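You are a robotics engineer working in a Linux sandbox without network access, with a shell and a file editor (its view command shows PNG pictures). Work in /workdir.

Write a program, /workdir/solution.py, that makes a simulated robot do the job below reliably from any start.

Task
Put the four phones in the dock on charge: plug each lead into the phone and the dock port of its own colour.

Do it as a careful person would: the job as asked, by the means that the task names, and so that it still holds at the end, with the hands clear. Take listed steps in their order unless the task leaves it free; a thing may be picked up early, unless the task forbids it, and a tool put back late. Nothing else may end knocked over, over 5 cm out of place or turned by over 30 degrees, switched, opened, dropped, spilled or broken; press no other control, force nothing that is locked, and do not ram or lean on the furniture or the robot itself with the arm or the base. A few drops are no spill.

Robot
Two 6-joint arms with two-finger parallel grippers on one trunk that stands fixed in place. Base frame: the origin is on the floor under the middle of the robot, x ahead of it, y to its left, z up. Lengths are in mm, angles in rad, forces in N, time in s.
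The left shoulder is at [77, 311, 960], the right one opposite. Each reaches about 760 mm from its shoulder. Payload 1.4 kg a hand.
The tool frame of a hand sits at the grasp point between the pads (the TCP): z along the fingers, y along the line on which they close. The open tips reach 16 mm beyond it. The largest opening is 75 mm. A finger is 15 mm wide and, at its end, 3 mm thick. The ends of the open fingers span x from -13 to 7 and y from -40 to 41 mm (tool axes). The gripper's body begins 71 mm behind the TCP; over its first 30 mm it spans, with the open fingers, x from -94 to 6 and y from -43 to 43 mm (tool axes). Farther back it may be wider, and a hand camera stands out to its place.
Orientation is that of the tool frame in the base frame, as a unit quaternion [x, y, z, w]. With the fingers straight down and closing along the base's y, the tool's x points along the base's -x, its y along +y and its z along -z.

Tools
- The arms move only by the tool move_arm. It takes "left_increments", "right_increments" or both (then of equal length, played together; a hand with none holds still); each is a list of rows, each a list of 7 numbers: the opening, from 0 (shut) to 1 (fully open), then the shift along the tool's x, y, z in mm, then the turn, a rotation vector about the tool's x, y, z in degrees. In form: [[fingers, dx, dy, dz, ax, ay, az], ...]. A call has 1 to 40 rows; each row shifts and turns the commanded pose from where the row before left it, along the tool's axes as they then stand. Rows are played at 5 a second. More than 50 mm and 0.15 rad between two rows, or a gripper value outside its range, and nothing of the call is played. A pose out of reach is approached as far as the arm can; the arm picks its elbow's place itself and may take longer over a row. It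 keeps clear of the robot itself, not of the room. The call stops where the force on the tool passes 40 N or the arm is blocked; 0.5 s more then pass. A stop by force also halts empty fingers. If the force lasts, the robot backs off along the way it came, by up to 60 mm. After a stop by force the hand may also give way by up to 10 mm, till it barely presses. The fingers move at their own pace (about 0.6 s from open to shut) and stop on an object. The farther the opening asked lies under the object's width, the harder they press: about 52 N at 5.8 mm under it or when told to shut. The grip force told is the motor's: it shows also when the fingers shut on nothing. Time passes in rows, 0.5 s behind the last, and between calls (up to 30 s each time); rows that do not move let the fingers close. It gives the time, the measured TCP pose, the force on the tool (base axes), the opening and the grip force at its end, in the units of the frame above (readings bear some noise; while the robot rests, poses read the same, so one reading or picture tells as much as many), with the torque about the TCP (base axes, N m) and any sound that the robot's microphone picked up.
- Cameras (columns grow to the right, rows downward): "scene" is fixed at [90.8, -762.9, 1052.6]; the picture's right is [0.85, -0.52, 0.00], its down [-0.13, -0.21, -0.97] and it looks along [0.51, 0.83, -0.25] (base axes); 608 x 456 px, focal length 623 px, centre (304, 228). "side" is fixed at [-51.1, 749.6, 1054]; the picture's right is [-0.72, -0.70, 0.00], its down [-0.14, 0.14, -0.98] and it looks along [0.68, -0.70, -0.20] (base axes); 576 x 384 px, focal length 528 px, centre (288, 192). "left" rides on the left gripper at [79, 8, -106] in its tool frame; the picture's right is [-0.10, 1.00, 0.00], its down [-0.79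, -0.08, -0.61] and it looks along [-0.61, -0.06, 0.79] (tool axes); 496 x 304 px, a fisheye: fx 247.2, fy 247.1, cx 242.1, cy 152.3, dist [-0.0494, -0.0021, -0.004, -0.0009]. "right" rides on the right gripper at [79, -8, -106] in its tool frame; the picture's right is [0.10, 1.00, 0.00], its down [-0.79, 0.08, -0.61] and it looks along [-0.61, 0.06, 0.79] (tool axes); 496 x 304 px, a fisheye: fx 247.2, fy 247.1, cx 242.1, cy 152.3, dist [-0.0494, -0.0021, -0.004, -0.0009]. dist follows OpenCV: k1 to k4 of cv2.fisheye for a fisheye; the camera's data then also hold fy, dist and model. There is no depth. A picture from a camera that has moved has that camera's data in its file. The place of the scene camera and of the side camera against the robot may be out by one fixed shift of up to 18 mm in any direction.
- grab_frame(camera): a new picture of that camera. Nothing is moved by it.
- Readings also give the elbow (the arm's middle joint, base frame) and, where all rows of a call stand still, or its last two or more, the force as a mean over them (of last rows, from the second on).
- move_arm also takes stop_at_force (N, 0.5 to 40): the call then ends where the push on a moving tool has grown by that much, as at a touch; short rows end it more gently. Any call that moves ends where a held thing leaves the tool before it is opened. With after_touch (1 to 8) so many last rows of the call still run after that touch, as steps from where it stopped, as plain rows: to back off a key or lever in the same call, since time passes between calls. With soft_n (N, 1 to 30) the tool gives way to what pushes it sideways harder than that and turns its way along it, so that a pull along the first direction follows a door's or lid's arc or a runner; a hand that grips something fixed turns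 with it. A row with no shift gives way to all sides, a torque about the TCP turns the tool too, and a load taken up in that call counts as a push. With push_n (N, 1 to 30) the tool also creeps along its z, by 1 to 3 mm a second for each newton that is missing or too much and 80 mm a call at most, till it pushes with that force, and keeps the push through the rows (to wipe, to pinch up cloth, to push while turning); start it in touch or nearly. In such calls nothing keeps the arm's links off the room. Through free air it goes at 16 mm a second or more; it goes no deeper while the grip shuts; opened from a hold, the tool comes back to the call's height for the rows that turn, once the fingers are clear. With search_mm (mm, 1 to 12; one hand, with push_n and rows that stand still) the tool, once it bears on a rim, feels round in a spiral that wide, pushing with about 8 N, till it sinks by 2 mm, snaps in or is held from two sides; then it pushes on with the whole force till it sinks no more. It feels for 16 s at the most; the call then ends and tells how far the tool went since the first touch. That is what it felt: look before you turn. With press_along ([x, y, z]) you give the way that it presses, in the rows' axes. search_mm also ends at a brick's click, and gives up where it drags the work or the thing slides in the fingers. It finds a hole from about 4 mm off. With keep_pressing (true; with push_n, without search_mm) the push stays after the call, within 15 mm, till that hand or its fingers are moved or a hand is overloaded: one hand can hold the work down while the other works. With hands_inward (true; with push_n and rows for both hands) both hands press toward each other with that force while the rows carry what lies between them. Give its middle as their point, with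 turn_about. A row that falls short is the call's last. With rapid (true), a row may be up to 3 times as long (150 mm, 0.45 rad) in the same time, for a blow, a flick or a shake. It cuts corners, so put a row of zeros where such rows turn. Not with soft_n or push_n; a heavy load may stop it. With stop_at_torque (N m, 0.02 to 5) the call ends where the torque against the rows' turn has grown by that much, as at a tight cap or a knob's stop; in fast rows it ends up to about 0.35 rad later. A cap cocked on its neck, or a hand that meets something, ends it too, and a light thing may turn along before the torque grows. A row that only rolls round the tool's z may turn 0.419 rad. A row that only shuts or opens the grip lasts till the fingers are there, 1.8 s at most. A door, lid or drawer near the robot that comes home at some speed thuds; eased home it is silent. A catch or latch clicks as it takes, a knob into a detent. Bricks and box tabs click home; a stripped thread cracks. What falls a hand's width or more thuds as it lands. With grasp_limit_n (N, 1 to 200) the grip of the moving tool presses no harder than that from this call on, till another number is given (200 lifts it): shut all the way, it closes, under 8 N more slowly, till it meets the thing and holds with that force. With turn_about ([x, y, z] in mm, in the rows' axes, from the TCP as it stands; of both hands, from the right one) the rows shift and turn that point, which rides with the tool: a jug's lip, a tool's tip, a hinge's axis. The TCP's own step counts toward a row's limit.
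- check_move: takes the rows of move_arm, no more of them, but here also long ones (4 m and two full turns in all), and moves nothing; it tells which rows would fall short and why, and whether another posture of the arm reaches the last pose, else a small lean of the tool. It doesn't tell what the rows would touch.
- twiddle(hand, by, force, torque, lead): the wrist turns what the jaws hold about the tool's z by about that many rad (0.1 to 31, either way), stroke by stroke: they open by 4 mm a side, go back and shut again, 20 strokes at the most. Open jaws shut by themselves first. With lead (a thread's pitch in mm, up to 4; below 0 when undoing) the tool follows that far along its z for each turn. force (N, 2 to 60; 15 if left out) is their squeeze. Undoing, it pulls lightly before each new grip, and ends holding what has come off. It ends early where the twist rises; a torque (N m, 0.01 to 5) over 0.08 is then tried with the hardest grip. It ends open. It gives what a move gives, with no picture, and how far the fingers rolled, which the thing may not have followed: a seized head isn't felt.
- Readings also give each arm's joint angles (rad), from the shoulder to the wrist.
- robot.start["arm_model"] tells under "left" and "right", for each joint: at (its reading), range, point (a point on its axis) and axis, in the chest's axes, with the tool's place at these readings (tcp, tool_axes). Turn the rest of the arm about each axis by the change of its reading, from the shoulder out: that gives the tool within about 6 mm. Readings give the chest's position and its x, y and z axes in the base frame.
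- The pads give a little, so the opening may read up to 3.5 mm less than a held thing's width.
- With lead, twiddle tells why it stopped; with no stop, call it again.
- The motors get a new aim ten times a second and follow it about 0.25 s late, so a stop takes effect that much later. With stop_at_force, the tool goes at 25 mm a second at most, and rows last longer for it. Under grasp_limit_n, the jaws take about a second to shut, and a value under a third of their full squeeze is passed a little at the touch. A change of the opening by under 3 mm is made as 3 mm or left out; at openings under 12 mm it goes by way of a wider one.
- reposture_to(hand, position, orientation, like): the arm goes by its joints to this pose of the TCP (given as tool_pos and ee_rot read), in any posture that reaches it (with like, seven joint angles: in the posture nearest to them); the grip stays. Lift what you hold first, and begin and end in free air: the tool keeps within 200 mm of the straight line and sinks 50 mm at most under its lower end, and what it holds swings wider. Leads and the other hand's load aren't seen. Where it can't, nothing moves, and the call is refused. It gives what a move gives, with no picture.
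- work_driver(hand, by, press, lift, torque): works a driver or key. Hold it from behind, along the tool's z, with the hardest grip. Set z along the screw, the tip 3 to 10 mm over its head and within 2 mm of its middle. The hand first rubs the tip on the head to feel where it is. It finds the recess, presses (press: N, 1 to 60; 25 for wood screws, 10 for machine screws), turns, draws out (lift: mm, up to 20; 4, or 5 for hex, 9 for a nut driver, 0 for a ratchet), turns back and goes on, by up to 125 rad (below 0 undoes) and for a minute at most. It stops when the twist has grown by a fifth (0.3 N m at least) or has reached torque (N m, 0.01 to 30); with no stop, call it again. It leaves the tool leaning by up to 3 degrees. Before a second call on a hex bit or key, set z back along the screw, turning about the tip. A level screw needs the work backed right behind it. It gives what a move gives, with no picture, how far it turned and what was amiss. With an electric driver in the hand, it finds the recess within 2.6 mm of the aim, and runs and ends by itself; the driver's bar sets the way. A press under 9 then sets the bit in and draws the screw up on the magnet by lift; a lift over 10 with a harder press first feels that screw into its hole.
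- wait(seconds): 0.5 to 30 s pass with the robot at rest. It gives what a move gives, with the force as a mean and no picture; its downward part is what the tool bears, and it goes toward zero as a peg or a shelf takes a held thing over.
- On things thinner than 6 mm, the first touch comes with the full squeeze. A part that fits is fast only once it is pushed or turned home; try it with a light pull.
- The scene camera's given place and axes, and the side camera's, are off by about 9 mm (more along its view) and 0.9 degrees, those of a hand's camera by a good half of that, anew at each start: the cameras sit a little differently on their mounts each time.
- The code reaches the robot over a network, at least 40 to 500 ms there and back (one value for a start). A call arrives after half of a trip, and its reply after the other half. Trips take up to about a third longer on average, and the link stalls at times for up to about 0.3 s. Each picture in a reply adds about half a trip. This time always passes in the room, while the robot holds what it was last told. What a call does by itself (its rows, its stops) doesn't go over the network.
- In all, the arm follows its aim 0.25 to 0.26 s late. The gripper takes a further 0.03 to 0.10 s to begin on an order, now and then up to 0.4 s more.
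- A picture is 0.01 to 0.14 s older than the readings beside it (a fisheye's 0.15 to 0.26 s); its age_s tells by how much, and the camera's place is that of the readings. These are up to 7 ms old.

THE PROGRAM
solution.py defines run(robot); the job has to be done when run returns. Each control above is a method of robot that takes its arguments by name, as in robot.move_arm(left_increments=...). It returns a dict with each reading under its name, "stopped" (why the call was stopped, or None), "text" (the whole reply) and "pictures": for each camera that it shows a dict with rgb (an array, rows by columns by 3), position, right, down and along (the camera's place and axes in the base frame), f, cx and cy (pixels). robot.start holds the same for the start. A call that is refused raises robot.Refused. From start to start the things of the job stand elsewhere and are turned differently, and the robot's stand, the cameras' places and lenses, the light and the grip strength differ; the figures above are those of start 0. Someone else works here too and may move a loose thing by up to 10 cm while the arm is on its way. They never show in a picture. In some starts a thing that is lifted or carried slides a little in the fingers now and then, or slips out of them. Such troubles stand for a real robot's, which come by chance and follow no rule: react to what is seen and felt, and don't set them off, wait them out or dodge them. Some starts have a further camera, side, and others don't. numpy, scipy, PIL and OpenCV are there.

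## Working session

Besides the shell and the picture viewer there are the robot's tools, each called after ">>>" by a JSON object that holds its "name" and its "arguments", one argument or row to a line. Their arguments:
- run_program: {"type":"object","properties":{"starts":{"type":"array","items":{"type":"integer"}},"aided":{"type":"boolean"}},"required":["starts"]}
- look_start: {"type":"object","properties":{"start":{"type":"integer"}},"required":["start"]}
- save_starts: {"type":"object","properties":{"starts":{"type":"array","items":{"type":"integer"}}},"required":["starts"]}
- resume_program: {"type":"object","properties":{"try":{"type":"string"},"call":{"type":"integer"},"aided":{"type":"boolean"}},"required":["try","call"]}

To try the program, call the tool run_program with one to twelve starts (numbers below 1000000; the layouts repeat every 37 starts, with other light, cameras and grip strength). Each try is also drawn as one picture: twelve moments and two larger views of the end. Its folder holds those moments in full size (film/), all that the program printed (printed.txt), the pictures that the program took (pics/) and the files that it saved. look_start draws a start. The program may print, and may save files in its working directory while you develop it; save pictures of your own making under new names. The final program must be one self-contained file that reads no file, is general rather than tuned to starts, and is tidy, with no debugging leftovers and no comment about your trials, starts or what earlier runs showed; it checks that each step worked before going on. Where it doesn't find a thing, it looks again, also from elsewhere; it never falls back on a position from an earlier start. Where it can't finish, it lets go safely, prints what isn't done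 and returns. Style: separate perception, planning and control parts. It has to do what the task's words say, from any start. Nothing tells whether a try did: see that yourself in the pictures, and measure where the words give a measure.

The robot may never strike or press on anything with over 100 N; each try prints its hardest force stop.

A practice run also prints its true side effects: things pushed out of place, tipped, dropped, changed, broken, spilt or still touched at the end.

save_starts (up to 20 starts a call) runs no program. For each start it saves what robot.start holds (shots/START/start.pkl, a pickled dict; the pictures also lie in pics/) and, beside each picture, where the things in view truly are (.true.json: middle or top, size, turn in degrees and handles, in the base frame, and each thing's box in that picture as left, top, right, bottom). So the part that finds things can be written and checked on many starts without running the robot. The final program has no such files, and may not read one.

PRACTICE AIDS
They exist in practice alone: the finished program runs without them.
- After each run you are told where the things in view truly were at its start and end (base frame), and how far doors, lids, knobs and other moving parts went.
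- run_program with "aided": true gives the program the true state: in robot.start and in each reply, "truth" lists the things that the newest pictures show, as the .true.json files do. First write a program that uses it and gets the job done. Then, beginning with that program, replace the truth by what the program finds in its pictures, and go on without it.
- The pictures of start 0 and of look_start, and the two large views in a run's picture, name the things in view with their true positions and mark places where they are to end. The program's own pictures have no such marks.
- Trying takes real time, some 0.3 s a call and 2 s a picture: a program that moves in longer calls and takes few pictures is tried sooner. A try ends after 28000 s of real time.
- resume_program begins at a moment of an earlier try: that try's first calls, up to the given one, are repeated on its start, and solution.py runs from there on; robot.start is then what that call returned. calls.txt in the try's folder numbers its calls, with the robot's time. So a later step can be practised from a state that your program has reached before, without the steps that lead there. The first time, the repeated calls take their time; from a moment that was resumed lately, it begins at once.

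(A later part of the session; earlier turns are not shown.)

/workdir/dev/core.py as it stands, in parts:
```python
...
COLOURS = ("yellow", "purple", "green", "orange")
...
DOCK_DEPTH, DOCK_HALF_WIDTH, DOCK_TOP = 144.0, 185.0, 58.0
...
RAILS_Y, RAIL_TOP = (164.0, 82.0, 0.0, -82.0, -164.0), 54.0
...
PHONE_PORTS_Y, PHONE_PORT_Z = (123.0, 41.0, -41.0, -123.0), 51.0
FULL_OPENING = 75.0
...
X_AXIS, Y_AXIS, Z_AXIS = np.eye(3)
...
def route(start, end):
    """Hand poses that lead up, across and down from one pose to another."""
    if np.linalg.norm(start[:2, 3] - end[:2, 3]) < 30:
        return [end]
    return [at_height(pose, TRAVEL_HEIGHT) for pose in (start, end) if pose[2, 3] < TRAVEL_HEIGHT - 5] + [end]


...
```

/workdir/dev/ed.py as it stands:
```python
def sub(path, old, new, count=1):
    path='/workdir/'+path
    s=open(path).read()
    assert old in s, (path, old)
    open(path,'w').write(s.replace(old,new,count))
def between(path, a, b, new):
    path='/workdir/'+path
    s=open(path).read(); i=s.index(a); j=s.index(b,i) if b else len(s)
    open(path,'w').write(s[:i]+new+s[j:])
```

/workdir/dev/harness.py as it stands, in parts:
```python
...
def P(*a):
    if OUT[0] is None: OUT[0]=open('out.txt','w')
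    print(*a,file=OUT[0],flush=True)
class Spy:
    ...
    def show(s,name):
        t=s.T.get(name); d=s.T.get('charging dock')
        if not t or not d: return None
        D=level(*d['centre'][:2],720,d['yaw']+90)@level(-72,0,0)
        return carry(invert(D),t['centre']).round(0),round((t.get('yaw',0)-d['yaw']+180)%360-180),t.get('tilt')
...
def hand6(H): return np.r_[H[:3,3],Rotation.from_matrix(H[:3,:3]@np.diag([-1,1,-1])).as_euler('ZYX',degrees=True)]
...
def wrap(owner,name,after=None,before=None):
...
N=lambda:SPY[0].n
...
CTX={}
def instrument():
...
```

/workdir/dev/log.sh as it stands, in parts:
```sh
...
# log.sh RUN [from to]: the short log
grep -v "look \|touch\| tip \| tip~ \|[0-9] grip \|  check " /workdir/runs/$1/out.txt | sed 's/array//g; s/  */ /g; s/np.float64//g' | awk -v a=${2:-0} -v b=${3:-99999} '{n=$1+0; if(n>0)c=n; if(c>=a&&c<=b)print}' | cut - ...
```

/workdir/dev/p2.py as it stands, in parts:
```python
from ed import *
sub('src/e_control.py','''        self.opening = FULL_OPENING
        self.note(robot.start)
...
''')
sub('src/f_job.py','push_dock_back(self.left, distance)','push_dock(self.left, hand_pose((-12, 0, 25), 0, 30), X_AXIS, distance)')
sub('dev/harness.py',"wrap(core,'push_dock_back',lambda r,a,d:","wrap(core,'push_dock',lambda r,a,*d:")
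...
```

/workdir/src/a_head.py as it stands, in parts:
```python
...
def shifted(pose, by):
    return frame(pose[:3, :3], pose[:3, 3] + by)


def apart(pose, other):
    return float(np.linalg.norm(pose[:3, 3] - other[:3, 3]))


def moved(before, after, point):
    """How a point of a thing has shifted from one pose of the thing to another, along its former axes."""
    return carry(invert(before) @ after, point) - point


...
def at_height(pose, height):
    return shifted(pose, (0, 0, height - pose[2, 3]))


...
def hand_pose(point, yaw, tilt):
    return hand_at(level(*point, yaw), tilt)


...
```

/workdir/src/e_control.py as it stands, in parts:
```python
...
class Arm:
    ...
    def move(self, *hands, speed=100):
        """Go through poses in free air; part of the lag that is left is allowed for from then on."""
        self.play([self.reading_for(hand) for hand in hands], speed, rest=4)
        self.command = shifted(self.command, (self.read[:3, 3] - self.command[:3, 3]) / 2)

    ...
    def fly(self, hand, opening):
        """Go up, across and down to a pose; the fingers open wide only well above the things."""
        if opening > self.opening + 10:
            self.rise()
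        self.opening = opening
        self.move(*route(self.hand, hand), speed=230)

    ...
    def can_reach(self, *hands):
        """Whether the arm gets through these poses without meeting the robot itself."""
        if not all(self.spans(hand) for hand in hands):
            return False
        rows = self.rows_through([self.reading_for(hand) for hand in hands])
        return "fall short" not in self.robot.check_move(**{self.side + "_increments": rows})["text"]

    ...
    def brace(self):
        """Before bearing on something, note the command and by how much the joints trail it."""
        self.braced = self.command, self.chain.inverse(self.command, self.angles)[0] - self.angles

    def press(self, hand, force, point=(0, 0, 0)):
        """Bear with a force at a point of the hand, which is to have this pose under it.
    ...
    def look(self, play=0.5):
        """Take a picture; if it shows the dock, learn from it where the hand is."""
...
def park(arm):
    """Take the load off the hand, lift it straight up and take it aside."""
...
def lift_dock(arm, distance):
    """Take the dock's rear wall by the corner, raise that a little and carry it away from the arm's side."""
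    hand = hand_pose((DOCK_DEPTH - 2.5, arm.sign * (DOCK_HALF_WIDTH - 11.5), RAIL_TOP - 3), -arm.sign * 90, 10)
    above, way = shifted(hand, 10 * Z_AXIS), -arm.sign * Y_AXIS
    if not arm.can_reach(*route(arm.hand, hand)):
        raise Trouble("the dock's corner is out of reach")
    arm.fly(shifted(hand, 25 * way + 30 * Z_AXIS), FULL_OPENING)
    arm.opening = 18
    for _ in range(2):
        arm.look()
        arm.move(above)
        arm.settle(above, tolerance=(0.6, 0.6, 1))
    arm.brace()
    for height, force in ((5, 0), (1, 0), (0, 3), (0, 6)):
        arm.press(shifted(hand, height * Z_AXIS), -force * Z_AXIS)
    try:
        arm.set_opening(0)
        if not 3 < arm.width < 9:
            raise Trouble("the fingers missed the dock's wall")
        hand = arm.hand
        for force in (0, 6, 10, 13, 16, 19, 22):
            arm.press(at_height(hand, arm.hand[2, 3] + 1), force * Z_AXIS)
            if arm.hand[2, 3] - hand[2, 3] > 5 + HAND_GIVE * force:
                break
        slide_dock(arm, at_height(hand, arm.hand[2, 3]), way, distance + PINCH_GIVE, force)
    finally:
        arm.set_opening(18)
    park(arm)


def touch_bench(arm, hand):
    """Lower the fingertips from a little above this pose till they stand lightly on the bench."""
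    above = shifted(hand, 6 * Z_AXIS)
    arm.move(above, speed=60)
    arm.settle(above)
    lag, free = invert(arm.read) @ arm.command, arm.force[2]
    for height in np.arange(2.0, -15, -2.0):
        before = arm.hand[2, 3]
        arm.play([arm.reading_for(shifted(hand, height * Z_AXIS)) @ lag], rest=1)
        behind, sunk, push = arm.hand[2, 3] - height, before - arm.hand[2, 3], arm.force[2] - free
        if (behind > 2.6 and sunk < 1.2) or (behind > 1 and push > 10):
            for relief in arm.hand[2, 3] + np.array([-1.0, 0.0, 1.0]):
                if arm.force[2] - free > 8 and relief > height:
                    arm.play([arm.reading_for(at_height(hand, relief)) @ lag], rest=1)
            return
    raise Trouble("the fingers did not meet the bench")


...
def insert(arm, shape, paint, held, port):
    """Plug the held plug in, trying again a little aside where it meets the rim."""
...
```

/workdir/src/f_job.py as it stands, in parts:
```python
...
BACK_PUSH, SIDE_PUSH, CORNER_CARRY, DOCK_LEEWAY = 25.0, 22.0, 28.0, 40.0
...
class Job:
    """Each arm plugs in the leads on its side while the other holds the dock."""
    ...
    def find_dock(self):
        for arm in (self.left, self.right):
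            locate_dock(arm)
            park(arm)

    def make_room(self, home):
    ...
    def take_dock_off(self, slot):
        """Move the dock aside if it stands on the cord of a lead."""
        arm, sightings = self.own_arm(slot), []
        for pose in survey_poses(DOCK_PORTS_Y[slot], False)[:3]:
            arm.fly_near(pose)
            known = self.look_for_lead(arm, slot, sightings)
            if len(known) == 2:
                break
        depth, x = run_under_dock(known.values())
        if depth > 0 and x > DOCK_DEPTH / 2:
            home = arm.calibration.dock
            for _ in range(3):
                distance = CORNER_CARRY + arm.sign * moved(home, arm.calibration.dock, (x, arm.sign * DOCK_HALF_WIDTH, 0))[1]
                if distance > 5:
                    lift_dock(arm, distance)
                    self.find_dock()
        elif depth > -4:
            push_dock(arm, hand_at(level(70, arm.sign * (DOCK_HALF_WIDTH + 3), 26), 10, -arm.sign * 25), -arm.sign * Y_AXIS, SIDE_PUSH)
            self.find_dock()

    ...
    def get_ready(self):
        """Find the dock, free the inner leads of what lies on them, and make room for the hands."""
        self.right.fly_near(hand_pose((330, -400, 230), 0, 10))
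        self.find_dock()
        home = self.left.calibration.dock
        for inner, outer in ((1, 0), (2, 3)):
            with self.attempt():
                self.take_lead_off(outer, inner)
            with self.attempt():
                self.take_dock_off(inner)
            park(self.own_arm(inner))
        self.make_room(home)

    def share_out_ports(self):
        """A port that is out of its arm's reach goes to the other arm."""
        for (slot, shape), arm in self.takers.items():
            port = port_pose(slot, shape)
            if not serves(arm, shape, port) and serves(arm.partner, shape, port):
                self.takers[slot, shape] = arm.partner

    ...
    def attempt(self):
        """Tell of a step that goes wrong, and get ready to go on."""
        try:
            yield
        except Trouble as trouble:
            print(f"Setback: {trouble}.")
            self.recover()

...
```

```bash
cd /workdir; d=$(ls runs | tail -1); echo $d; grep -v "look\|located\|frozen\|check" runs/$d/out.txt | cut -c1-190
```

```text
063_start88
56 F [2. 0. 0.] felt [-2.8  0.2  1. ] hand [-12.   -0.9  27. ] [427.0, 145.0, 748.0] [425.0, 186.0, 771.0] [422.0, 104.0, 771.0]
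58 F [1.  0.  1.5] felt [-3.4  1.3  4.5] hand [-12.   -0.6  27.3] [427.0, 145.0, 748.0] [425.0, 186.0, 771.0] [422.0, 104.0, 771.0]
60 F [3.  0.  4.8] felt [-9.1  1.6  1.1] hand [-11.   -0.8  27.7] [427.0, 145.0, 748.0] [425.0, 186.0, 771.0] [422.0, 104.0, 771.0]
62 F [5.  0.  6.3] felt [-11.3   0.9   0.2] hand [-10.4  -0.7  28.3] [427.0, 145.0, 748.0] [425.0, 186.0, 771.0] [422.0, 104.0, 771.0]
64 F [7.  0.  7.4] felt [-9.6 -0.4 -4.1] hand [-9.5 -0.7 29.2] [427.0, 145.0, 748.0] [425.0, 186.0, 771.0] [423.0, 104.0, 771.0]
66 F [9.  0.  6.4] felt [-13.6   0.   -6.4] hand [-8.8 -0.8 29.6] [427.0, 145.0, 748.0] [425.0, 186.0, 771.0] [423.0, 104.0, 771.0]
68 F [11.   0.   4.2] felt [-13.6  -0.4  -1. ] hand [-8.7 -0.7 29.4] [427.0, 145.0, 748.0] [425.0, 186.0, 771.0] [423.0, 104.0, 771.0]
70 F [13.   0.   4.7] felt [-13.3   0.   -3.9] hand [-7.7 -0.7 29.9] [427.0, 145.0, 748.0] [425.0, 186.0, 771.0] [423.0, 104.0, 771.0]
72 F [15.   0.   3.7] felt [-14.5   0.   -2.2] hand [-7.2 -0.6 30.1] [427.0, 145.0, 748.0] [425.0, 186.0, 771.0] [423.0, 104.0, 771.0]
74 F [17.   0.   3.6] felt [-19.2   1.2  -3.3] hand [-3.9  0.3 31.4] [430.0, 145.0, 748.0] [427.0, 186.0, 771.0] [424.0, 104.0, 771.0]
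76 F [17.  0.  3.] felt [-22.5  -0.3   1.1] hand [-3.5  0.8 31.7] [430.0, 145.0, 748.0] [427.0, 186.0, 771.0] [425.0, 104.0, 771.0]
78 F [19.   0.   4.5] felt [-18.3   1.7  -2.2] hand [ 7.9  4.  36. ] [441.0, 146.0, 748.0] [439.0, 187.0, 771.0] [434.0, 105.0, 771.0]
80 F [18.   0.   4.4] felt [-22.4   3.7   0.9] hand [ 8.5  7.8 36.4] [441.0, 146.0, 748.0] [439.0, 187.0, 771.0] [434.0, 105.0, 771.0]
82 F [20.   0.   5.9] felt [-23.1   2.1  -1.9] hand [10.3  8.2 37.4] [442.0, 146.0, 748.0] [440.0, 187.0, 771.0] [434.0, 105.0, 771.0]
84 F [20.   0.   5.9] felt [-20.9   1.9   1.9] hand [12.3  8.  38. ] [444.0, 146.0, 748.0] [441.0, 187.0, 771.0] [436.0, 105.0, 771.0]
86 F [20.   0.   7.9] felt [-23.6   3.2   0.3] hand [15.4  7.8 38.8] [447.0, 146.0, 748.0] [443.0, 186.0, 771.0] [437.0, 105.0, 771.0]
88 F [20.  0.  9.] felt [-24.8   2.7   1. ] hand [19.3  6.9 39.2] [451.0, 145.0, 748.0] [445.0, 186.0, 771.0] [440.0, 105.0, 771.0]
time 32.28244996070862
```

```bash
cd /workdir/dev; cat > ed_tmp.py <<'X'
from ed import *
sub('src/e_control.py','(DOCK_HALF_WIDTH - 11.5)','(DOCK_HALF_WIDTH - 8.5)')
sub('src/e_control.py','''def touch_bench(''','''def seat_phones(arm):
    """With open fingers, push the two phones on the arm's side back against the dock's rear wall."""
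    touching = hand_pose((-10, arm.sign * RAILS_Y[1], PHONE_PORT_Z - 5), 0, 30)
    before = shifted(touching, -14 * X_AXIS)
    if arm.can_reach(*route(arm.hand, before)):
        arm.fly(at_height(before, 75), FULL_OPENING)
        arm.look()
        arm.move(before, speed=60)
        arm.brace()
        for short, force in ((7, 0), (0, 2), (0, 5), (0, 8)):
            arm.press(shifted(touching, -short * X_AXIS), force * X_AXIS)
        park(arm)


def touch_bench(''')
between('src/f_job.py','''            home = arm.calibration.dock
            for _ in range(3):''','''        elif depth > -4''','''            home = arm.calibration.dock
            for _ in range(3):
                distance = CORNER_CARRY + arm.sign * moved(home, arm.calibration.dock, (x, arm.sign * DOCK_HALF_WIDTH, 0))[1]
                if distance > 5:
                    with self.attempt():
                        lift_dock(arm, distance)
                        self.find_dock()
''')
sub('src/f_job.py','''        self.make_room(home)
''','''        self.make_room(home)
        # The phones slide forward when the dock is moved.
        if apart(home, self.left.calibration.dock) > 6:
            with self.attempt():
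                seat_phones(self.left)
                seat_phones(self.right)
                self.find_dock()
''')
X
python ed_tmp.py; bash build.sh; cat > stub_ready.py <<'X'
import sys; sys.path.insert(0,'/workdir/dev')
from harness import *
def run(robot):
    robot=Spy(robot); instrument()
    wrap(core,'seat_phones',lambda r,a:P(N(),'seated phones',[robot.show(c+' phone')[0][0] for c in COLOURS],CTX['sight']),lambda a:P(N(),'before',[robot.show(c+' phone')[0][0] for c in COLOURS],CTX['sight']))
    wrap(Arm,'set_opening',lambda r,a,o:o or P('shut',hand6(a.hand),a.width))
    try:
        job=Job(robot); job.get_ready(); P([robot.show(c+' phone')[0][0] for c in COLOURS],CTX['sight'])
    except Exception: P(traceback.format_exc())
    P('time',time.time()-robot.t0)
X
cp stub_ready.py ../solution.py
```

```text
(no output)
```

>>> {"name": "run_program", "arguments": {
  "starts": [88,29,52],
  "aided": true
}}

```text
start 88: the program ran to its end; ended at 371 s after 304 calls; force stops 0; side effects: none; picture: runs/064_start88/film.png
truly, at the start (base frame, mm): yellow lead middle [356.0, 498.0, 722.0]; wide yellow plug middle [419.0, 560.0, 724.0], turned -59.0 degrees; slim yellow plug middle [440.0, 524.0, 724.0], turned -59.0 degrees; purple lead middle [415.0, 446.0, 722.0]; wide purple plug middle [499.0, 472.0, 724.0], turned -86.0 degrees; slim purple plug middle [502.0, 431.0, 724.0], turned -86.0 degrees; green lead middle [463.0, -69.0, 722.0]; wide green plug middle [545.0, -31.0, 724.0], turned -86.0 degrees; slim green plug middle [548.0, -73.0, 724.0], turned -86.0 degrees; orange lead middle [350.0, -202.0, 722.0]; wide orange plug middle [418.0, -146.0, 724.0], turned -64.0 degrees; slim orange plug middle [437.0,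 -183.0, 724.0], turned -64.0 degrees; teal phone middle [615.0, -340.0, 724.0], turned 86.0 degrees; red phone middle [615.0, -450.0, 724.0], turned 98.0 degrees; ultraviolet curing lamp plug middle [590.0, 708.0, 805.0], turned 0.0 degrees; ultraviolet curing lamp cord middle [586.0, 634.0, 732.0]
truly, at the end (base frame, mm): yellow lead middle [356.0, 498.0, 722.0]; wide yellow plug middle [419.0, 560.0, 724.0], turned -59.0 degrees; slim yellow plug middle [440.0, 524.0, 724.0], turned -59.0 degrees; purple lead middle [415.0, 446.0, 722.0]; wide purple plug middle [499.0, 472.0, 724.0], turned -86.0 degrees; slim purple plug middle [502.0, 431.0, 724.0], turned -86.0 degrees; green lead middle [463.0, -69.0, 722.0]; wide green plug middle [545.0, -31.0, 724.0], turned -86.0 degrees; slim green plug middle [548.0, -73.0, 724.0], turned -86.0 degrees; orange lead middle [350.0, -202.0, 722.0]; wide orange plug middle [418.0, -146.0, 724.0], turned -64.0 degrees; slim orange plug middle [437.0, -183.0, 724.0], turned -64.0 degrees; yellow phone middle [434.0, 290.0, 771.0], turned -89.0 degrees; curing lamp key middle [595.0, 440.0, 784.0], slid to -0.0 (shut 0.0, open 2.0); ultraviolet curing lamp middle [595.0, 480.0, 752.0], turned -90.0 degrees; teal phone middle [615.0, -340.0, 724.0], turned 86.0 degrees
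truly, parts that move: curing lamp key slides from 0 (shut) to 2 (open) mm: -0 at the start, -0 to -0 on the way, -0 at the end
Setback: the dock's corner is out of reach.
Setback: the dock's corner is out of reach.

start 29: the program ran to its end; ended at 267 s after 239 calls; force stops 0; side effects: none; picture: runs/064_start29/film.png
truly, at the start (base frame, mm): yellow lead middle [379.0, 390.0, 722.0]; wide yellow plug middle [466.0, 406.0, 724.0], turned -94.0 degrees; slim yellow plug middle [463.0, 364.0, 724.0], turned -94.0 degrees; purple lead middle [432.0, 286.0, 722.0]; wide purple plug middle [516.0, 313.0, 724.0], turned -86.0 degrees; slim purple plug middle [519.0, 271.0, 724.0], turned -86.0 degrees; green lead middle [351.0, -195.0, 722.0]; wide green plug middle [436.0, -171.0, 724.0], turned -88.0 degrees; slim green plug middle [438.0, -213.0, 724.0], turned -88.0 degrees; orange lead middle [309.0, -321.0, 722.0]; wide orange plug middle [389.0, -286.0, 724.0], turned -80.0 degrees; slim orange plug middle [397.0, -327.0, 724.0], turned -80.0 degrees; orange phone middle [410.0, -70.0, 771.0], turned -93.0 degrees; green phone middle [414.0, 11.0, 771.0], turned -93.0 degrees; purple phone middle [418.0, 93.0, 771.0], turned -93.0 degrees; charging dock middle [419.0, 52.0, 748.0], turned -93.0 degrees
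truly, at the end (base frame, mm): yellow lead middle [379.0, 390.0, 722.0]; wide yellow plug middle [466.0, 406.0, 724.0], turned -94.0 degrees; slim yellow plug middle [463.0, 364.0, 724.0], turned -94.0 degrees; purple lead middle [432.0, 286.0, 722.0]; wide purple plug middle [516.0, 313.0, 724.0], turned -86.0 degrees; slim purple plug middle [519.0, 271.0, 724.0], turned -86.0 degrees; green lead middle [351.0, -195.0, 722.0]; wide green plug middle [436.0, -171.0, 724.0], turned -88.0 degrees; slim green plug middle [438.0, -213.0, 724.0], turned -88.0 degrees; orange lead middle [309.0, -321.0, 722.0]; wide orange plug middle [389.0, -286.0, 724.0], turned -80.0 degrees; slim orange plug middle [397.0, -327.0, 724.0], turned -80.0 degrees; curing lamp key middle [595.0, 340.0, 784.0], slid to -0.0 (shut 0.0, open 2.0); yellow phone middle [446.0, 175.0, 771.0], turned -94.0 degrees; ultraviolet curing lamp middle [595.0, 380.0, 752.0], turned -90.0 degrees; green circuit board middle [575.0, 230.0, 721.0], turned 85.0 degrees
truly, parts that move: curing lamp key slides from 0 (shut) to 2 (open) mm: -0 at the start, -0 to -0 on the way, -0 at the end

start 52: the program ran to its end; ended at 509 s after 423 calls; force stops 0; side effects: none; picture: runs/064_start52/film.png
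truly, at the start (base frame, mm): yellow lead middle [374.0, 391.0, 722.0]; wide yellow plug middle [443.0, 445.0, 724.0], turned -66.0 degrees; slim yellow plug middle [461.0, 407.0, 724.0], turned -66.0 degrees; purple lead middle [339.0, 300.0, 722.0]; wide purple plug middle [419.0, 336.0, 724.0], turned -80.0 degrees; slim purple plug middle [427.0, 295.0, 724.0], turned -80.0 degrees; green lead middle [479.0, -146.0, 722.0]; wide green plug middle [567.0, -138.0, 724.0], turned -99.0 degrees; slim green plug middle [561.0, -180.0, 724.0], turned -99.0 degrees; orange lead middle [358.0, -246.0, 722.0]; wide orange plug middle [443.0, -269.0, 724.0], turned -119.0 degrees; slim orange plug middle [422.0, -306.0, 724.0], turned -119.0 degrees; yellow phone middle [414.0, 170.0, 771.0], turned -90.0 degrees; purple phone middle [414.0, 88.0, 771.0], turned -90.0 degrees; charging dock middle [417.0, 47.0, 749.0], turned -90.0 degrees; green phone middle [414.0, 6.0, 772.0], turned -90.0 degrees
truly, at the end (base frame, mm): yellow lead middle [374.0, 391.0, 722.0]; wide yellow plug middle [443.0, 445.0, 724.0], turned -66.0 degrees; slim yellow plug middle [461.0, 407.0, 724.0], turned -66.0 degrees; purple lead middle [339.0, 300.0, 722.0]; wide purple plug middle [419.0, 336.0, 724.0], turned -80.0 degrees; slim purple plug middle [427.0, 295.0, 724.0], turned -80.0 degrees; green lead middle [479.0, -146.0, 722.0]; wide green plug middle [567.0, -138.0, 724.0], turned -99.0 degrees; slim green plug middle [561.0, -180.0, 724.0], turned -99.0 degrees; orange lead middle [358.0, -246.0, 722.0]; wide orange plug middle [443.0, -269.0, 724.0], turned -119.0 degrees; slim orange plug middle [422.0, -306.0, 724.0], turned -119.0 degrees; yellow phone middle [427.0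, 196.0, 771.0], turned -85.0 degrees; microfibre cloth middle [596.0, -277.0, 723.0], its own corners [[665.0, -344.0, 723.0], [661.0, -214.0, 725.0], [531.0, -213.0, 723.0], [535.0, -342.0, 723.0]], 100% lying open; orange phone middle [448.0, -47.0, 771.0], turned -85.0 degrees; curing lamp key middle [595.0, 340.0, 784.0], slid to -0.0 (shut 0.0, open 2.0)
truly, parts that move: curing lamp key slides from 0 (shut) to 2 (open) mm: -0 at the start, -0 to -0 on the way, -0 at the end
```

```bash
cd /workdir; for s in 88 29 52; do echo == $s; grep -v "look\|located\|frozen\|check\|plugs" runs/064_start$s/out.txt | sed 's/np.float64//g' | cut -c1-170; done
```

```text
== 88
48 under dock [-92.4   8.3]
59 under dock [  2.7 140.7]
shut [ 140.7 -176.7   51.5   90.   -10.1    0.3] 5.9
101 lifted dock 28 [430.0, 167.0, 748.0]
141 TROUBLE in lift_dock the dock's corner is out of reach
-- recover
146 TROUBLE in lift_dock the dock's corner is out of reach
-- recover
167 room 10
190 pushed dock [440.0, 168.0, 748.0]
238 room 0
238 before [(66.0), (67.0), (67.0), (67.0)] (180, 0.75)
251 seated phones [(68.0), (69.0), (67.0), (67.0)] (232, 0.72)
251 before [(68.0), (69.0), (67.0), (67.0)] (232, 0.72)
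264 seated phones [(68.0), (69.0), (69.0), (70.0)] (242, 0.76)
[(68.0), (69.0), (69.0), (70.0)] (193, 0.81)
time 206.62387466430664
== 29
48 under dock [-27.5  29.3]
56 under dock [-38.6  88.6]
90 room 30
117 pushed dock [441.0, 52.0, 748.0]
173 room 10
173 before [(62.0), (63.0), (64.0), (63.0)] (142, 0.63)
186 seated phones [(68.0), (69.0), (64.0), (63.0)] (232, 0.74)
186 before [(68.0), (69.0), (64.0), (63.0)] (232, 0.74)
199 seated phones [(68.0), (69.0), (70.0), (70.0)] (253, 0.78)
[(68.0), (69.0), (70.0), (70.0)] (196, 0.83)
time 153.55754375457764
== 52
48 under dock [-51.4   3.7]
56 under dock [12.  90.8]
shut [ 141.  -176.8   51.6   89.8  -10.2   -0.1] 5.8
99 lifted dock 28 [418.0, 71.0, 748.0]
shut [ 143.2 -176.4   49.5   90.   -10.4   -0.3] 5.8
169 lifted dock 6 [422.0, 73.0, 748.0]
241 room 30
265 pushed dock [441.0, 75.0, 748.0]
357 room 10
357 before [(64.0), (65.0), (63.0), (62.0)] (157, 0.64)
370 seated phones [(69.0), (69.0), (63.0), (62.0)] (234, 0.72)
370 before [(69.0), (69.0), (63.0), (62.0)] (234, 0.72)
383 seated phones [(69.0), (69.0), (68.0), (68.0)] (255, 0.8)
[(69.0), (69.0), (68.0), (68.0)] (207, 0.84)
time 277.2494487762451
```

```bash
cd /workdir; ls; ls dev | head -80; wc -l src/*.py dev/core.py solution.py
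```

```text
bak
dev
pics
runs
shots
solution.py
src
start0
v
__pycache__
build.sh
core.py
core_old.py
crop.py
dbg.py
docks.pkl
e1.py
e2.py
e3.py
e4.py
e5.py
ed.py
ed_tmp.py
edge.py
ev.pkl
ev.py
evshow.py
exp1.py
exp_push.py
fit.py
full.sh
h1.py
harness.py
hues.pkl
hues.py
kin.py
lay.py
lay2.py
lay3.py
lay4.py
log.sh
mkset.py
mont.py
off.py
old_core.py
old_perception1.py
p1.py
p2.py
pin.py
probe2.py
pushstat.py
q1.py
q2.py
r1.py
r2.py
r3.py
r4.py
r5.py
r6.py
r7.py
r8.py
r9.py
rail.py
rail2.py
rail3.py
raw.py
res.sh
s.sh
set.pkl
sheet.py
shots.py
stub_main.py
stub_ready.py
sum.sh
summ.py
t1.py
t10.py
t11.py
t12.py
t13.py
t14.py
t15.py
t16.py
t17.py
t18.py
t19.py
t2.py
t3.py
t4.py
   154 src/a_head.py
   503 src/b_perception.py
   142 src/c_model.py
   353 src/d_planning.py
   533 src/e_control.py
   328 src/f_job.py
  2013 dev/core.py
    10 solution.py
  4036 total
```

```bash
cd /workdir; cat src/a_head.py src/f_job.py
```

```text
"""Put the four phones in the dock on charge.

Each lead goes with its wide plug into the dock port of its colour and with its slim plug
into the phone of its colour. All fine work is guided by the hand cameras.

Lengths are in mm, forces in N and turns in degrees (joint angles in rad). Unless said
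otherwise, poses are in the dock frame: its origin lies on the bench under the middle of the
dock's front, x points into the dock, y to the left and z up.
"""
import contextlib
import copy
import functools
import itertools
import re
from collections import namedtuple

import cv2
import numpy as np
from scipy.ndimage import gaussian_filter1d, maximum_filter
from scipy.optimize import least_squares
from scipy.spatial.transform import Rotation

# ======================================================================================
# Shapes of the things and of the hand
# ======================================================================================

# The body of a plug and the length of its metal tip.
PlugShape = namedtuple("PlugShape", "name length width height tip")
WIDE = PlugShape("wide", 26.0, 16.0, 9.0, 9.0)
SLIM = PlugShape("slim", 23.0, 13.0, 8.0, 7.0)
PLUG_ROUNDING = 1.0

COLOURS = ("yellow", "purple", "green", "orange")
BENCH_HEIGHT = 720.0
DOCK_DEPTH, DOCK_HALF_WIDTH, DOCK_TOP = 144.0, 185.0, 58.0
# Lowest and highest corners of the dock's body and of the phones on it.
DOCK_BOXES = [((0, -DOCK_HALF_WIDTH, 0), (DOCK_DEPTH, DOCK_HALF_WIDTH, 44)), ((0, -170, 0), (DOCK_DEPTH, 170, DOCK_TOP))]
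RAILS_Y, RAIL_TOP = (164.0, 82.0, 0.0, -82.0, -164.0), 54.0
DOCK_PORTS_Y, DOCK_PORT_Z = (164.0, 82.0, -82.0, -164.0), 22.0
PHONE_PORTS_Y, PHONE_PORT_Z = (123.0, 41.0, -41.0, -123.0), 51.0

FULL_OPENING = 75.0
# The corner of the fingertips on the camera's side, in the tool frame. A "hand pose" has its
# origin there and the tool's axes.
TIP_CORNER = np.array([7.0, 0.0, 16.0])
# Sections of a finger in the hand frame: z, x of its far edge, thickness.
FINGER_SECTIONS = np.array([[0, -11, 3], [-16, -23, 6], [-36, -42, 17], [-56, -67, 29], [-74, -101, 38]], float)

X_AXIS, Y_AXIS, Z_AXIS = np.eye(3)


class Trouble(Exception):
    """A step did not work out."""


# ======================================================================================
# Geometry
# ======================================================================================

def frame(rotation=None, origin=(0.0, 0.0, 0.0)):
    pose = np.eye(4)
    if rotation is not None:
        pose[:3, :3] = rotation
    pose[:3, 3] = origin
    return pose


def invert(pose):
    return frame(pose[:3, :3].T, -pose[:3, :3].T @ pose[:3, 3])


def carry(pose, points):
    return np.asarray(points, float) @ pose[:3, :3].T + pose[:3, 3]


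def twist(vector):
    """The pose of a shift and a rotation vector."""
    return frame(cv2.Rodrigues(np.radians(np.asarray(vector[3:], float)))[0], vector[:3])


def untwist(pose):
    return np.r_[pose[:3, 3], Rotation.from_matrix(pose[:3, :3]).as_rotvec(degrees=True)]


def level(x, y, z, yaw=0.0):
    return twist([x, y, z, 0, 0, yaw])


def shifted(pose, by):
    return frame(pose[:3, :3], pose[:3, 3] + by)


def apart(pose, other):
    return float(np.linalg.norm(pose[:3, 3] - other[:3, 3]))


def moved(before, after, point):
    """How a point of a thing has shifted from one pose of the thing to another, along its former axes."""
    return carry(invert(before) @ after, point) - point


def heading(pose):
    """The yaw of a plug or of a hand, read from its y axis."""
    return float(np.degrees(np.arctan2(-pose[0, 1], pose[1, 1])))


def bearing(start, end):
    """The yaw of the way from one point to another."""
    return float(np.degrees(np.arctan2(end[1] - start[1], end[0] - start[0])))


def at_height(pose, height):
    return shifted(pose, (0, 0, height - pose[2, 3]))


def flat(pose, height=0.0):
    """A level pose with the place and the heading of this one."""
    return level(*pose[:2, 3], height, heading(pose))


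def hand_at(site, tilt, roll=0.0):
    """Fingers down at a level site, leaning back by tilt so that the camera looks along its x."""
    return site @ twist([0, 0, 0, roll, 0, 0]) @ twist([0, 0, 0, 0, 180 - tilt, 0])


def hand_pose(point, yaw, tilt):
    return hand_at(level(*point, yaw), tilt)


def unit(vectors):
    return vectors / (np.linalg.norm(vectors, axis=-1, keepdims=True) + 1e-9)


def rotation_of(columns):
    u, _, vt = np.linalg.svd(np.array(columns, float).T)
    return u @ vt


def in_sight(points, eye, boxes):
    """Which points can be seen from eye past the boxes."""
    seen = np.ones(points.shape[:-1], bool)
    for low, high in boxes:
        near, far = ((np.asarray(corner) + margin - eye) / (points - eye + 1e-9) for corner, margin in ((low, -2), (high, 2)))
        seen &= np.minimum(near, far).max(axis=-1) > np.minimum(1, np.maximum(near, far).min(axis=-1))
    return seen


def port_pose(slot, shape):
    """The pose of a plug that is home in its port."""
    if shape is WIDE:
        return level(0, DOCK_PORTS_Y[slot], DOCK_PORT_Z)
    return level(0, PHONE_PORTS_Y[slot], PHONE_PORT_Z)


# ======================================================================================
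# The job
# ======================================================================================

# The inner leads go first, so that no plug is carried past the plugs of another lead.
SLOT_ORDER = (1, 0, 2, 3)
ROUNDS, TRIES_A_ROUND = 3, 10
# How far the dock is moved: back from the robot, off a cord under its side, off one under its rear corner, and in all.
BACK_PUSH, SIDE_PUSH, CORNER_CARRY, DOCK_LEEWAY = 25.0, 22.0, 28.0, 40.0
# How far a plug may seem to stand out; more is allowed once it has been pressed home, as phones have some play.
HOME_TOLERANCE, LATCHED_TOLERANCE = 1.5, 3.2


class Job:
    """Each arm plugs in the leads on its side while the other holds the dock."""

    def __init__(self, robot):
        self.dock = Dock()
        self.left, self.right = Arm(robot, "left", self.dock), Arm(robot, "right", self.dock)
        self.left.partner, self.right.partner = self.right, self.left
        self.takers = {(slot, shape): self.own_arm(slot) for slot in range(4) for shape in (WIDE, SLIM)}
        self.plugged = set()
        self.tried, self.combs = [], 0

    def own_arm(self, slot):
        return self.left if DOCK_PORTS_Y[slot] > 0 else self.right

    def loose(self, slot):
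        return [shape for shape in (WIDE, SLIM) if (slot, shape) not in self.plugged]

    def find_dock(self):
        for arm in (self.left, self.right):
            locate_dock(arm)
            park(arm)

    def make_room(self, home):
        for _ in range(2):
            back, aside, _ = moved(home, self.left.calibration.dock, DOCK_DEPTH / 2 * X_AXIS)
            leeway = min(BACK_PUSH, np.sqrt(max(0, DOCK_LEEWAY ** 2 - aside ** 2))) - back
            distance = min(plan_room([self.own_arm(slot) for slot in range(4)]), leeway)
            if distance < 8:
                return
            with self.attempt():
                push_dock(self.left, hand_pose((-12, 0, 25), 0, 30), X_AXIS, distance)
                self.find_dock()

    def take_dock_off(self, slot):
        """Move the dock aside if it stands on the cord of a lead."""
        arm, sightings = self.own_arm(slot), []
        for pose in survey_poses(DOCK_PORTS_Y[slot], False)[:3]:
            arm.fly_near(pose)
            known = self.look_for_lead(arm, slot, sightings)
            if len(known) == 2:
                break
        depth, x = run_under_dock(known.values())
        if depth > 0 and x > DOCK_DEPTH / 2:
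            home = arm.calibration.dock
            for _ in range(3):
                distance = CORNER_CARRY + arm.sign * moved(home, arm.calibration.dock, (x, arm.sign * DOCK_HALF_WIDTH, 0))[1]
                if distance > 5:
                    with self.attempt():
                        lift_dock(arm, distance)
                        self.find_dock()
        elif depth > -4:
            push_dock(arm, hand_at(level(70, arm.sign * (DOCK_HALF_WIDTH + 3), 26), 10, -arm.sign * 25), -arm.sign * Y_AXIS, SIDE_PUSH)
            self.find_dock()

    def take_lead_off(self, upper, lower):
        """Lay a lead aside if it lies over the cord of another."""
        arm, sightings = self.own_arm(upper), []
        arm.fly_near(survey_poses(DOCK_PORTS_Y[upper], False)[0])
        plugs = self.look_for_lead(arm, upper, sightings).values()
        plug = next((plug for plug in plugs if plug.bench.lies_over(plug, self.dock.paints[lower])), None)
        if plug:
            arm.fly_near(hand_pose(plug.pose[:3, 3] + (-125, 0, 125), 0, 0))
            grip = plan_lift(arm, plug._replace(bench=BenchMap(arm.look(), arm.camera, self.dock.boxes(), plug.pose[:3, 3], 200)))
            if grip:
                arm.fly(shifted(grip.hand, HOVER_HEIGHT * Z_AXIS), grip.opening)
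                self.use(arm, upper, grip)

    def get_ready(self):
        """Find the dock, free the inner leads of what lies on them, and make room for the hands."""
        self.right.fly_near(hand_pose((330, -400, 230), 0, 10))
        self.find_dock()
        home = self.left.calibration.dock
        for inner, outer in ((1, 0), (2, 3)):
            with self.attempt():
                self.take_lead_off(outer, inner)
            with self.attempt():
                self.take_dock_off(inner)
            park(self.own_arm(inner))
        self.make_room(home)
        # The phones slide forward when the dock is moved.
        if apart(home, self.left.calibration.dock) > 6:
            with self.attempt():
                seat_phones(self.left)
                seat_phones(self.right)
                self.find_dock()

    def share_out_ports(self):
        """A port that is out of its arm's reach goes to the other arm."""
        for (slot, shape), arm in self.takers.items():
            port = port_pose(slot, shape)
            if not serves(arm, shape, port) and serves(arm.partner, shape, port):
                self.takers[slot, shape] = arm.partner

    def look_for_lead(self, arm, slot, sightings, near=None):
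        """Look ahead, or at a plug near the hand, and bring the sightings of a lead's lying plugs up to date.

        Returns the likeliest of them by shape.
        """
        picture = arm.look()
        middle, radius = (near.pose[:3, 3], 110) if near else (arm.camera[:3, 3] + 140 * X_AXIS, 260)
        bench = BenchMap(picture, arm.camera, self.dock.boxes(), middle, radius)
        seen = find_plugs(picture, arm.camera, bench, self.dock.paints[slot], self.loose(slot))
        sightings[:] = merge_sightings(sightings, seen, bench)
        return {plug.shape: plug for plug in best_reading(sightings, lambda plug: plug.quality - 0.37 + 60 / plug.distance)}

    def grips(self, arm, slot, known, fussy):
        """The ways to go on with a lead's lying plugs, the best first; None for those that don't work.

        The plug next to the dock should go ahead: the other then trails without making a loop.
        A plug that is the other arm's to take is only brought within its reach.
        """
        plugs, movable = sorted(known.values(), key=lambda plug: abs(plug.pose[1, 3])), []
        for plug, uncrowded in itertools.product(plugs, (True, False) if fussy else (False,)):
            taker, port = self.takers[slot, plug.shape], port_pose(slot, plug.shape)
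            if taker is arm:
                yield plan_grip(arm, plug, port, uncrowded)
                if not arm.can_reach(*route(arm.hand, port_approach(plug.shape, port, GRIP_TILTS[plug.shape][-1], 4))):
                    continue
            elif is_easy(taker, plug.shape, flat(plug.pose, plug.shape.height / 2)):
                return
            movable.append((arm, taker, plug, [other for other in plugs if other is not plug], uncrowded))
            yield plan_shift(*movable[-1])
            yield plan_draw(*movable[-1], PULL)
        yield from (plan_draw(*move, HOOK) for move in movable)

    def is_worth_trying(self, grip):
        return grip is not None and sum(old.kind == grip.kind and coincide(old.plug, grip.plug) for old in self.tried) < 2

    def approach_lead(self, arm, slot, fussy):
        """Find a lead's loose plugs and hover over the best grip. Returns it, or None."""
        sightings, poses = [], survey_poses(DOCK_PORTS_Y[slot], len(self.loose(slot)) == 1)
        park(arm.partner)
        for pose in poses:
            arm.fly_near(pose)
            known = self.look_for_lead(arm, slot, sightings)
            for _ in range(5):
                if len(known) < len(self.loose(slot)) and pose is not poses[-1]:
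                    break
                grip = next(filter(self.is_worth_trying, self.grips(arm, slot, known, fussy)), None)
                if grip is None:
                    return None
                arm.fly(shifted(grip.hand, HOVER_HEIGHT * Z_AXIS), grip.opening)
                if grip.kind in (PLUG_IN, SHIFT):
                    known = self.look_for_lead(arm, slot, sightings, grip.plug)
                    grip = follow_plug(arm, grip, known.get(grip.plug.shape))
                if grip:
                    return grip
        return None

    def let_go_in_port(self, slot, shape):
        arm = self.takers[slot, shape]
        self.dock.occupied.add((slot, shape))
        arm.set_opening(shape.width + 8)
        park(arm.partner)
        arm.move(shifted(arm.hand, HOVER_HEIGHT * Z_AXIS), speed=60)

    def plug_in(self, slot, shape, held):
        arm, port, snaps = self.takers[slot, shape], port_pose(slot, shape), self.dock.snaps
        try:
            arm.move(*plan_carry(arm, shape, held, port))
            check_hold(arm, shape)
            hold_dock(arm.partner, port[1, 3])
            insert(arm, shape, self.dock.paints[slot], held, port)
        except Trouble:
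            if arm.width > 2:
                put_down(arm, plan_rest(arm, shape, held, port))
            raise
        if self.dock.snaps > snaps:
            self.dock.latched.add((slot, shape))
        self.let_go_in_port(slot, shape)

    def push_home(self, slot, shape, out):
        """Push a plug home that stands out of its port by this much."""
        arm, port = self.takers[slot, shape], port_pose(slot, shape)
        hold_dock(arm.partner, port[1, 3])
        try:
            push_in(arm, shape, grasp_in_port(arm, shape, shifted(port, -out * X_AXIS)), port, STRAIGHT_PUSHES)
            self.dock.latched.add((slot, shape))
        finally:
            self.let_go_in_port(slot, shape)

    def stand_out(self, slot, shape):
        """Look how far a plug stands out of its port: 0 if it is home, None if it is not seen in the port."""
        arm, port = self.takers[slot, shape], port_pose(slot, shape)
        tolerance, views = (LATCHED_TOLERANCE, 1) if (slot, shape) in self.dock.latched else (HOME_TOLERANCE, 2)
        outs, sighted = [], False
        park(arm.partner)
        for pose in port_views(arm.sign, port[1, 3]):
            arm.fly_near(pose)
            with contextlib.suppress(Trouble):
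                picture, sighted = sight_dock(arm), True
                out = find_seated_plug(picture, invert(arm.sighting.pose), shape, self.dock.paints[slot], port)
                outs += [] if out is None else [out]
            if sum(out < tolerance for out in outs) >= views:
                return 0
        if not sighted:
            raise Trouble("the dock is not where it was")
        return max(np.median(outs), tolerance) if outs else None

    def verify(self, slot, shape):
        """See whether a plug is home, and push it home if it stands out."""
        out = self.stand_out(slot, shape)
        self.plugged.discard((slot, shape))
        if out:
            self.push_home(slot, shape, out)
            out = self.stand_out(slot, shape)
        if out is None:
            self.dock.occupied.discard((slot, shape))
        elif out == 0:
            self.plugged.add((slot, shape))

    def verify_all(self):
        self.dock.popped = False
        for slot, shape in sorted(self.plugged):
            with self.attempt():
                self.verify(slot, shape)

    def recover(self):
        """Bring both hands clear, and find the dock anew if it has moved."""
        for arm in (self.left, self.right):
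            park(arm)
        self.left.fly_near(hand_pose((-30, 100, 150), 0, 5))
        dock = self.left.calibration.dock
        self.left.look(2.0)
        sighted = self.left.sighting is not None
        park(self.left)
        if not sighted or apart(dock, self.left.calibration.dock) > 5:
            self.find_dock()

    @contextlib.contextmanager
    def attempt(self):
        """Tell of a step that goes wrong, and get ready to go on."""
        try:
            yield
        except Trouble as trouble:
            print(f"Setback: {trouble}.")
            self.recover()

    def use(self, arm, slot, grip):
        """Do what a grip was planned for, from just above it."""
        self.tried.append(grip)
        if grip.kind == PLUG_IN:
            self.plug_in(slot, grip.plug.shape, pick_up(arm, grip))
            self.verify(slot, grip.plug.shape)
        elif grip.kind == HOOK:
            rake(arm, [grip.hand, *grip.way[1:-1]])
        else:
            (pick_up if grip.kind == SHIFT else pinch_cord)(arm, grip)
            put_down(arm, grip.way)

    def comb_out(self, slot):
        """Bring out the loose end of a lead whose other end is plugged in. Returns whether there was a way to."""
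        arm = self.own_arm(slot)
        way = next((plan_comb(arm, slot, shape) for shape in (WIDE, SLIM) if (slot, shape) in self.plugged), None)
        if way is None or self.combs >= 2:
            return False
        self.combs += 1
        park(arm.partner)
        arm.fly(shifted(way[0], HOVER_HEIGHT * Z_AXIS), 0)
        rake(arm, way)
        return True

    def advance(self, slot, fussy):
        """Plug in one end of a lead, or move it so that this can be done. Returns whether there was a way to."""
        for shape in self.loose(slot):
            if (slot, shape) in self.dock.occupied:
                self.verify(slot, shape)
                return True
        for arm in dict.fromkeys([self.own_arm(slot)] + [self.takers[slot, shape] for shape in self.loose(slot)]):
            grip = self.approach_lead(arm, slot, fussy)
            if grip:
                self.use(arm, slot, grip)
                return True
        return self.comb_out(slot)

    def connect(self, slot):
        """Plug in both ends of a lead, as far as that can be done now."""
        self.tried, self.combs, tries = [], 0, 0
        for _ in range(TRIES_A_ROUND):
            self.share_out_ports()
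            if self.dock.popped:
                self.verify_all()
            loose = len(self.loose(slot))
            with self.attempt():
                if not loose or not self.advance(slot, tries < 2):
                    return
            tries = tries + 1 if len(self.loose(slot)) == loose else 0

    def work(self):
        self.get_ready()
        for _ in range(ROUNDS):
            for slot in SLOT_ORDER:
                self.connect(slot)
            self.verify_all()
            if len(self.plugged) == 8:
                return

    def finish(self):
        """Take the hands clear and tell what is left undone."""
        for arm in (self.left, self.right):
            with contextlib.suppress(Trouble):
                park(arm)
        for slot in range(4):
            lead = f"the {COLOURS[self.dock.paints[slot]]} lead" if self.dock.paints else f"lead {slot + 1}"
            for shape in self.loose(slot):
                print(f"Not done: the {shape.name} plug of {lead} is not in its port.")


def run(robot):
    job = Job(robot)
    try:
        job.work()
    except (Trouble, robot.Refused) as trouble:
        print(f"Giving up: {trouble}.")
    job.finish()
```

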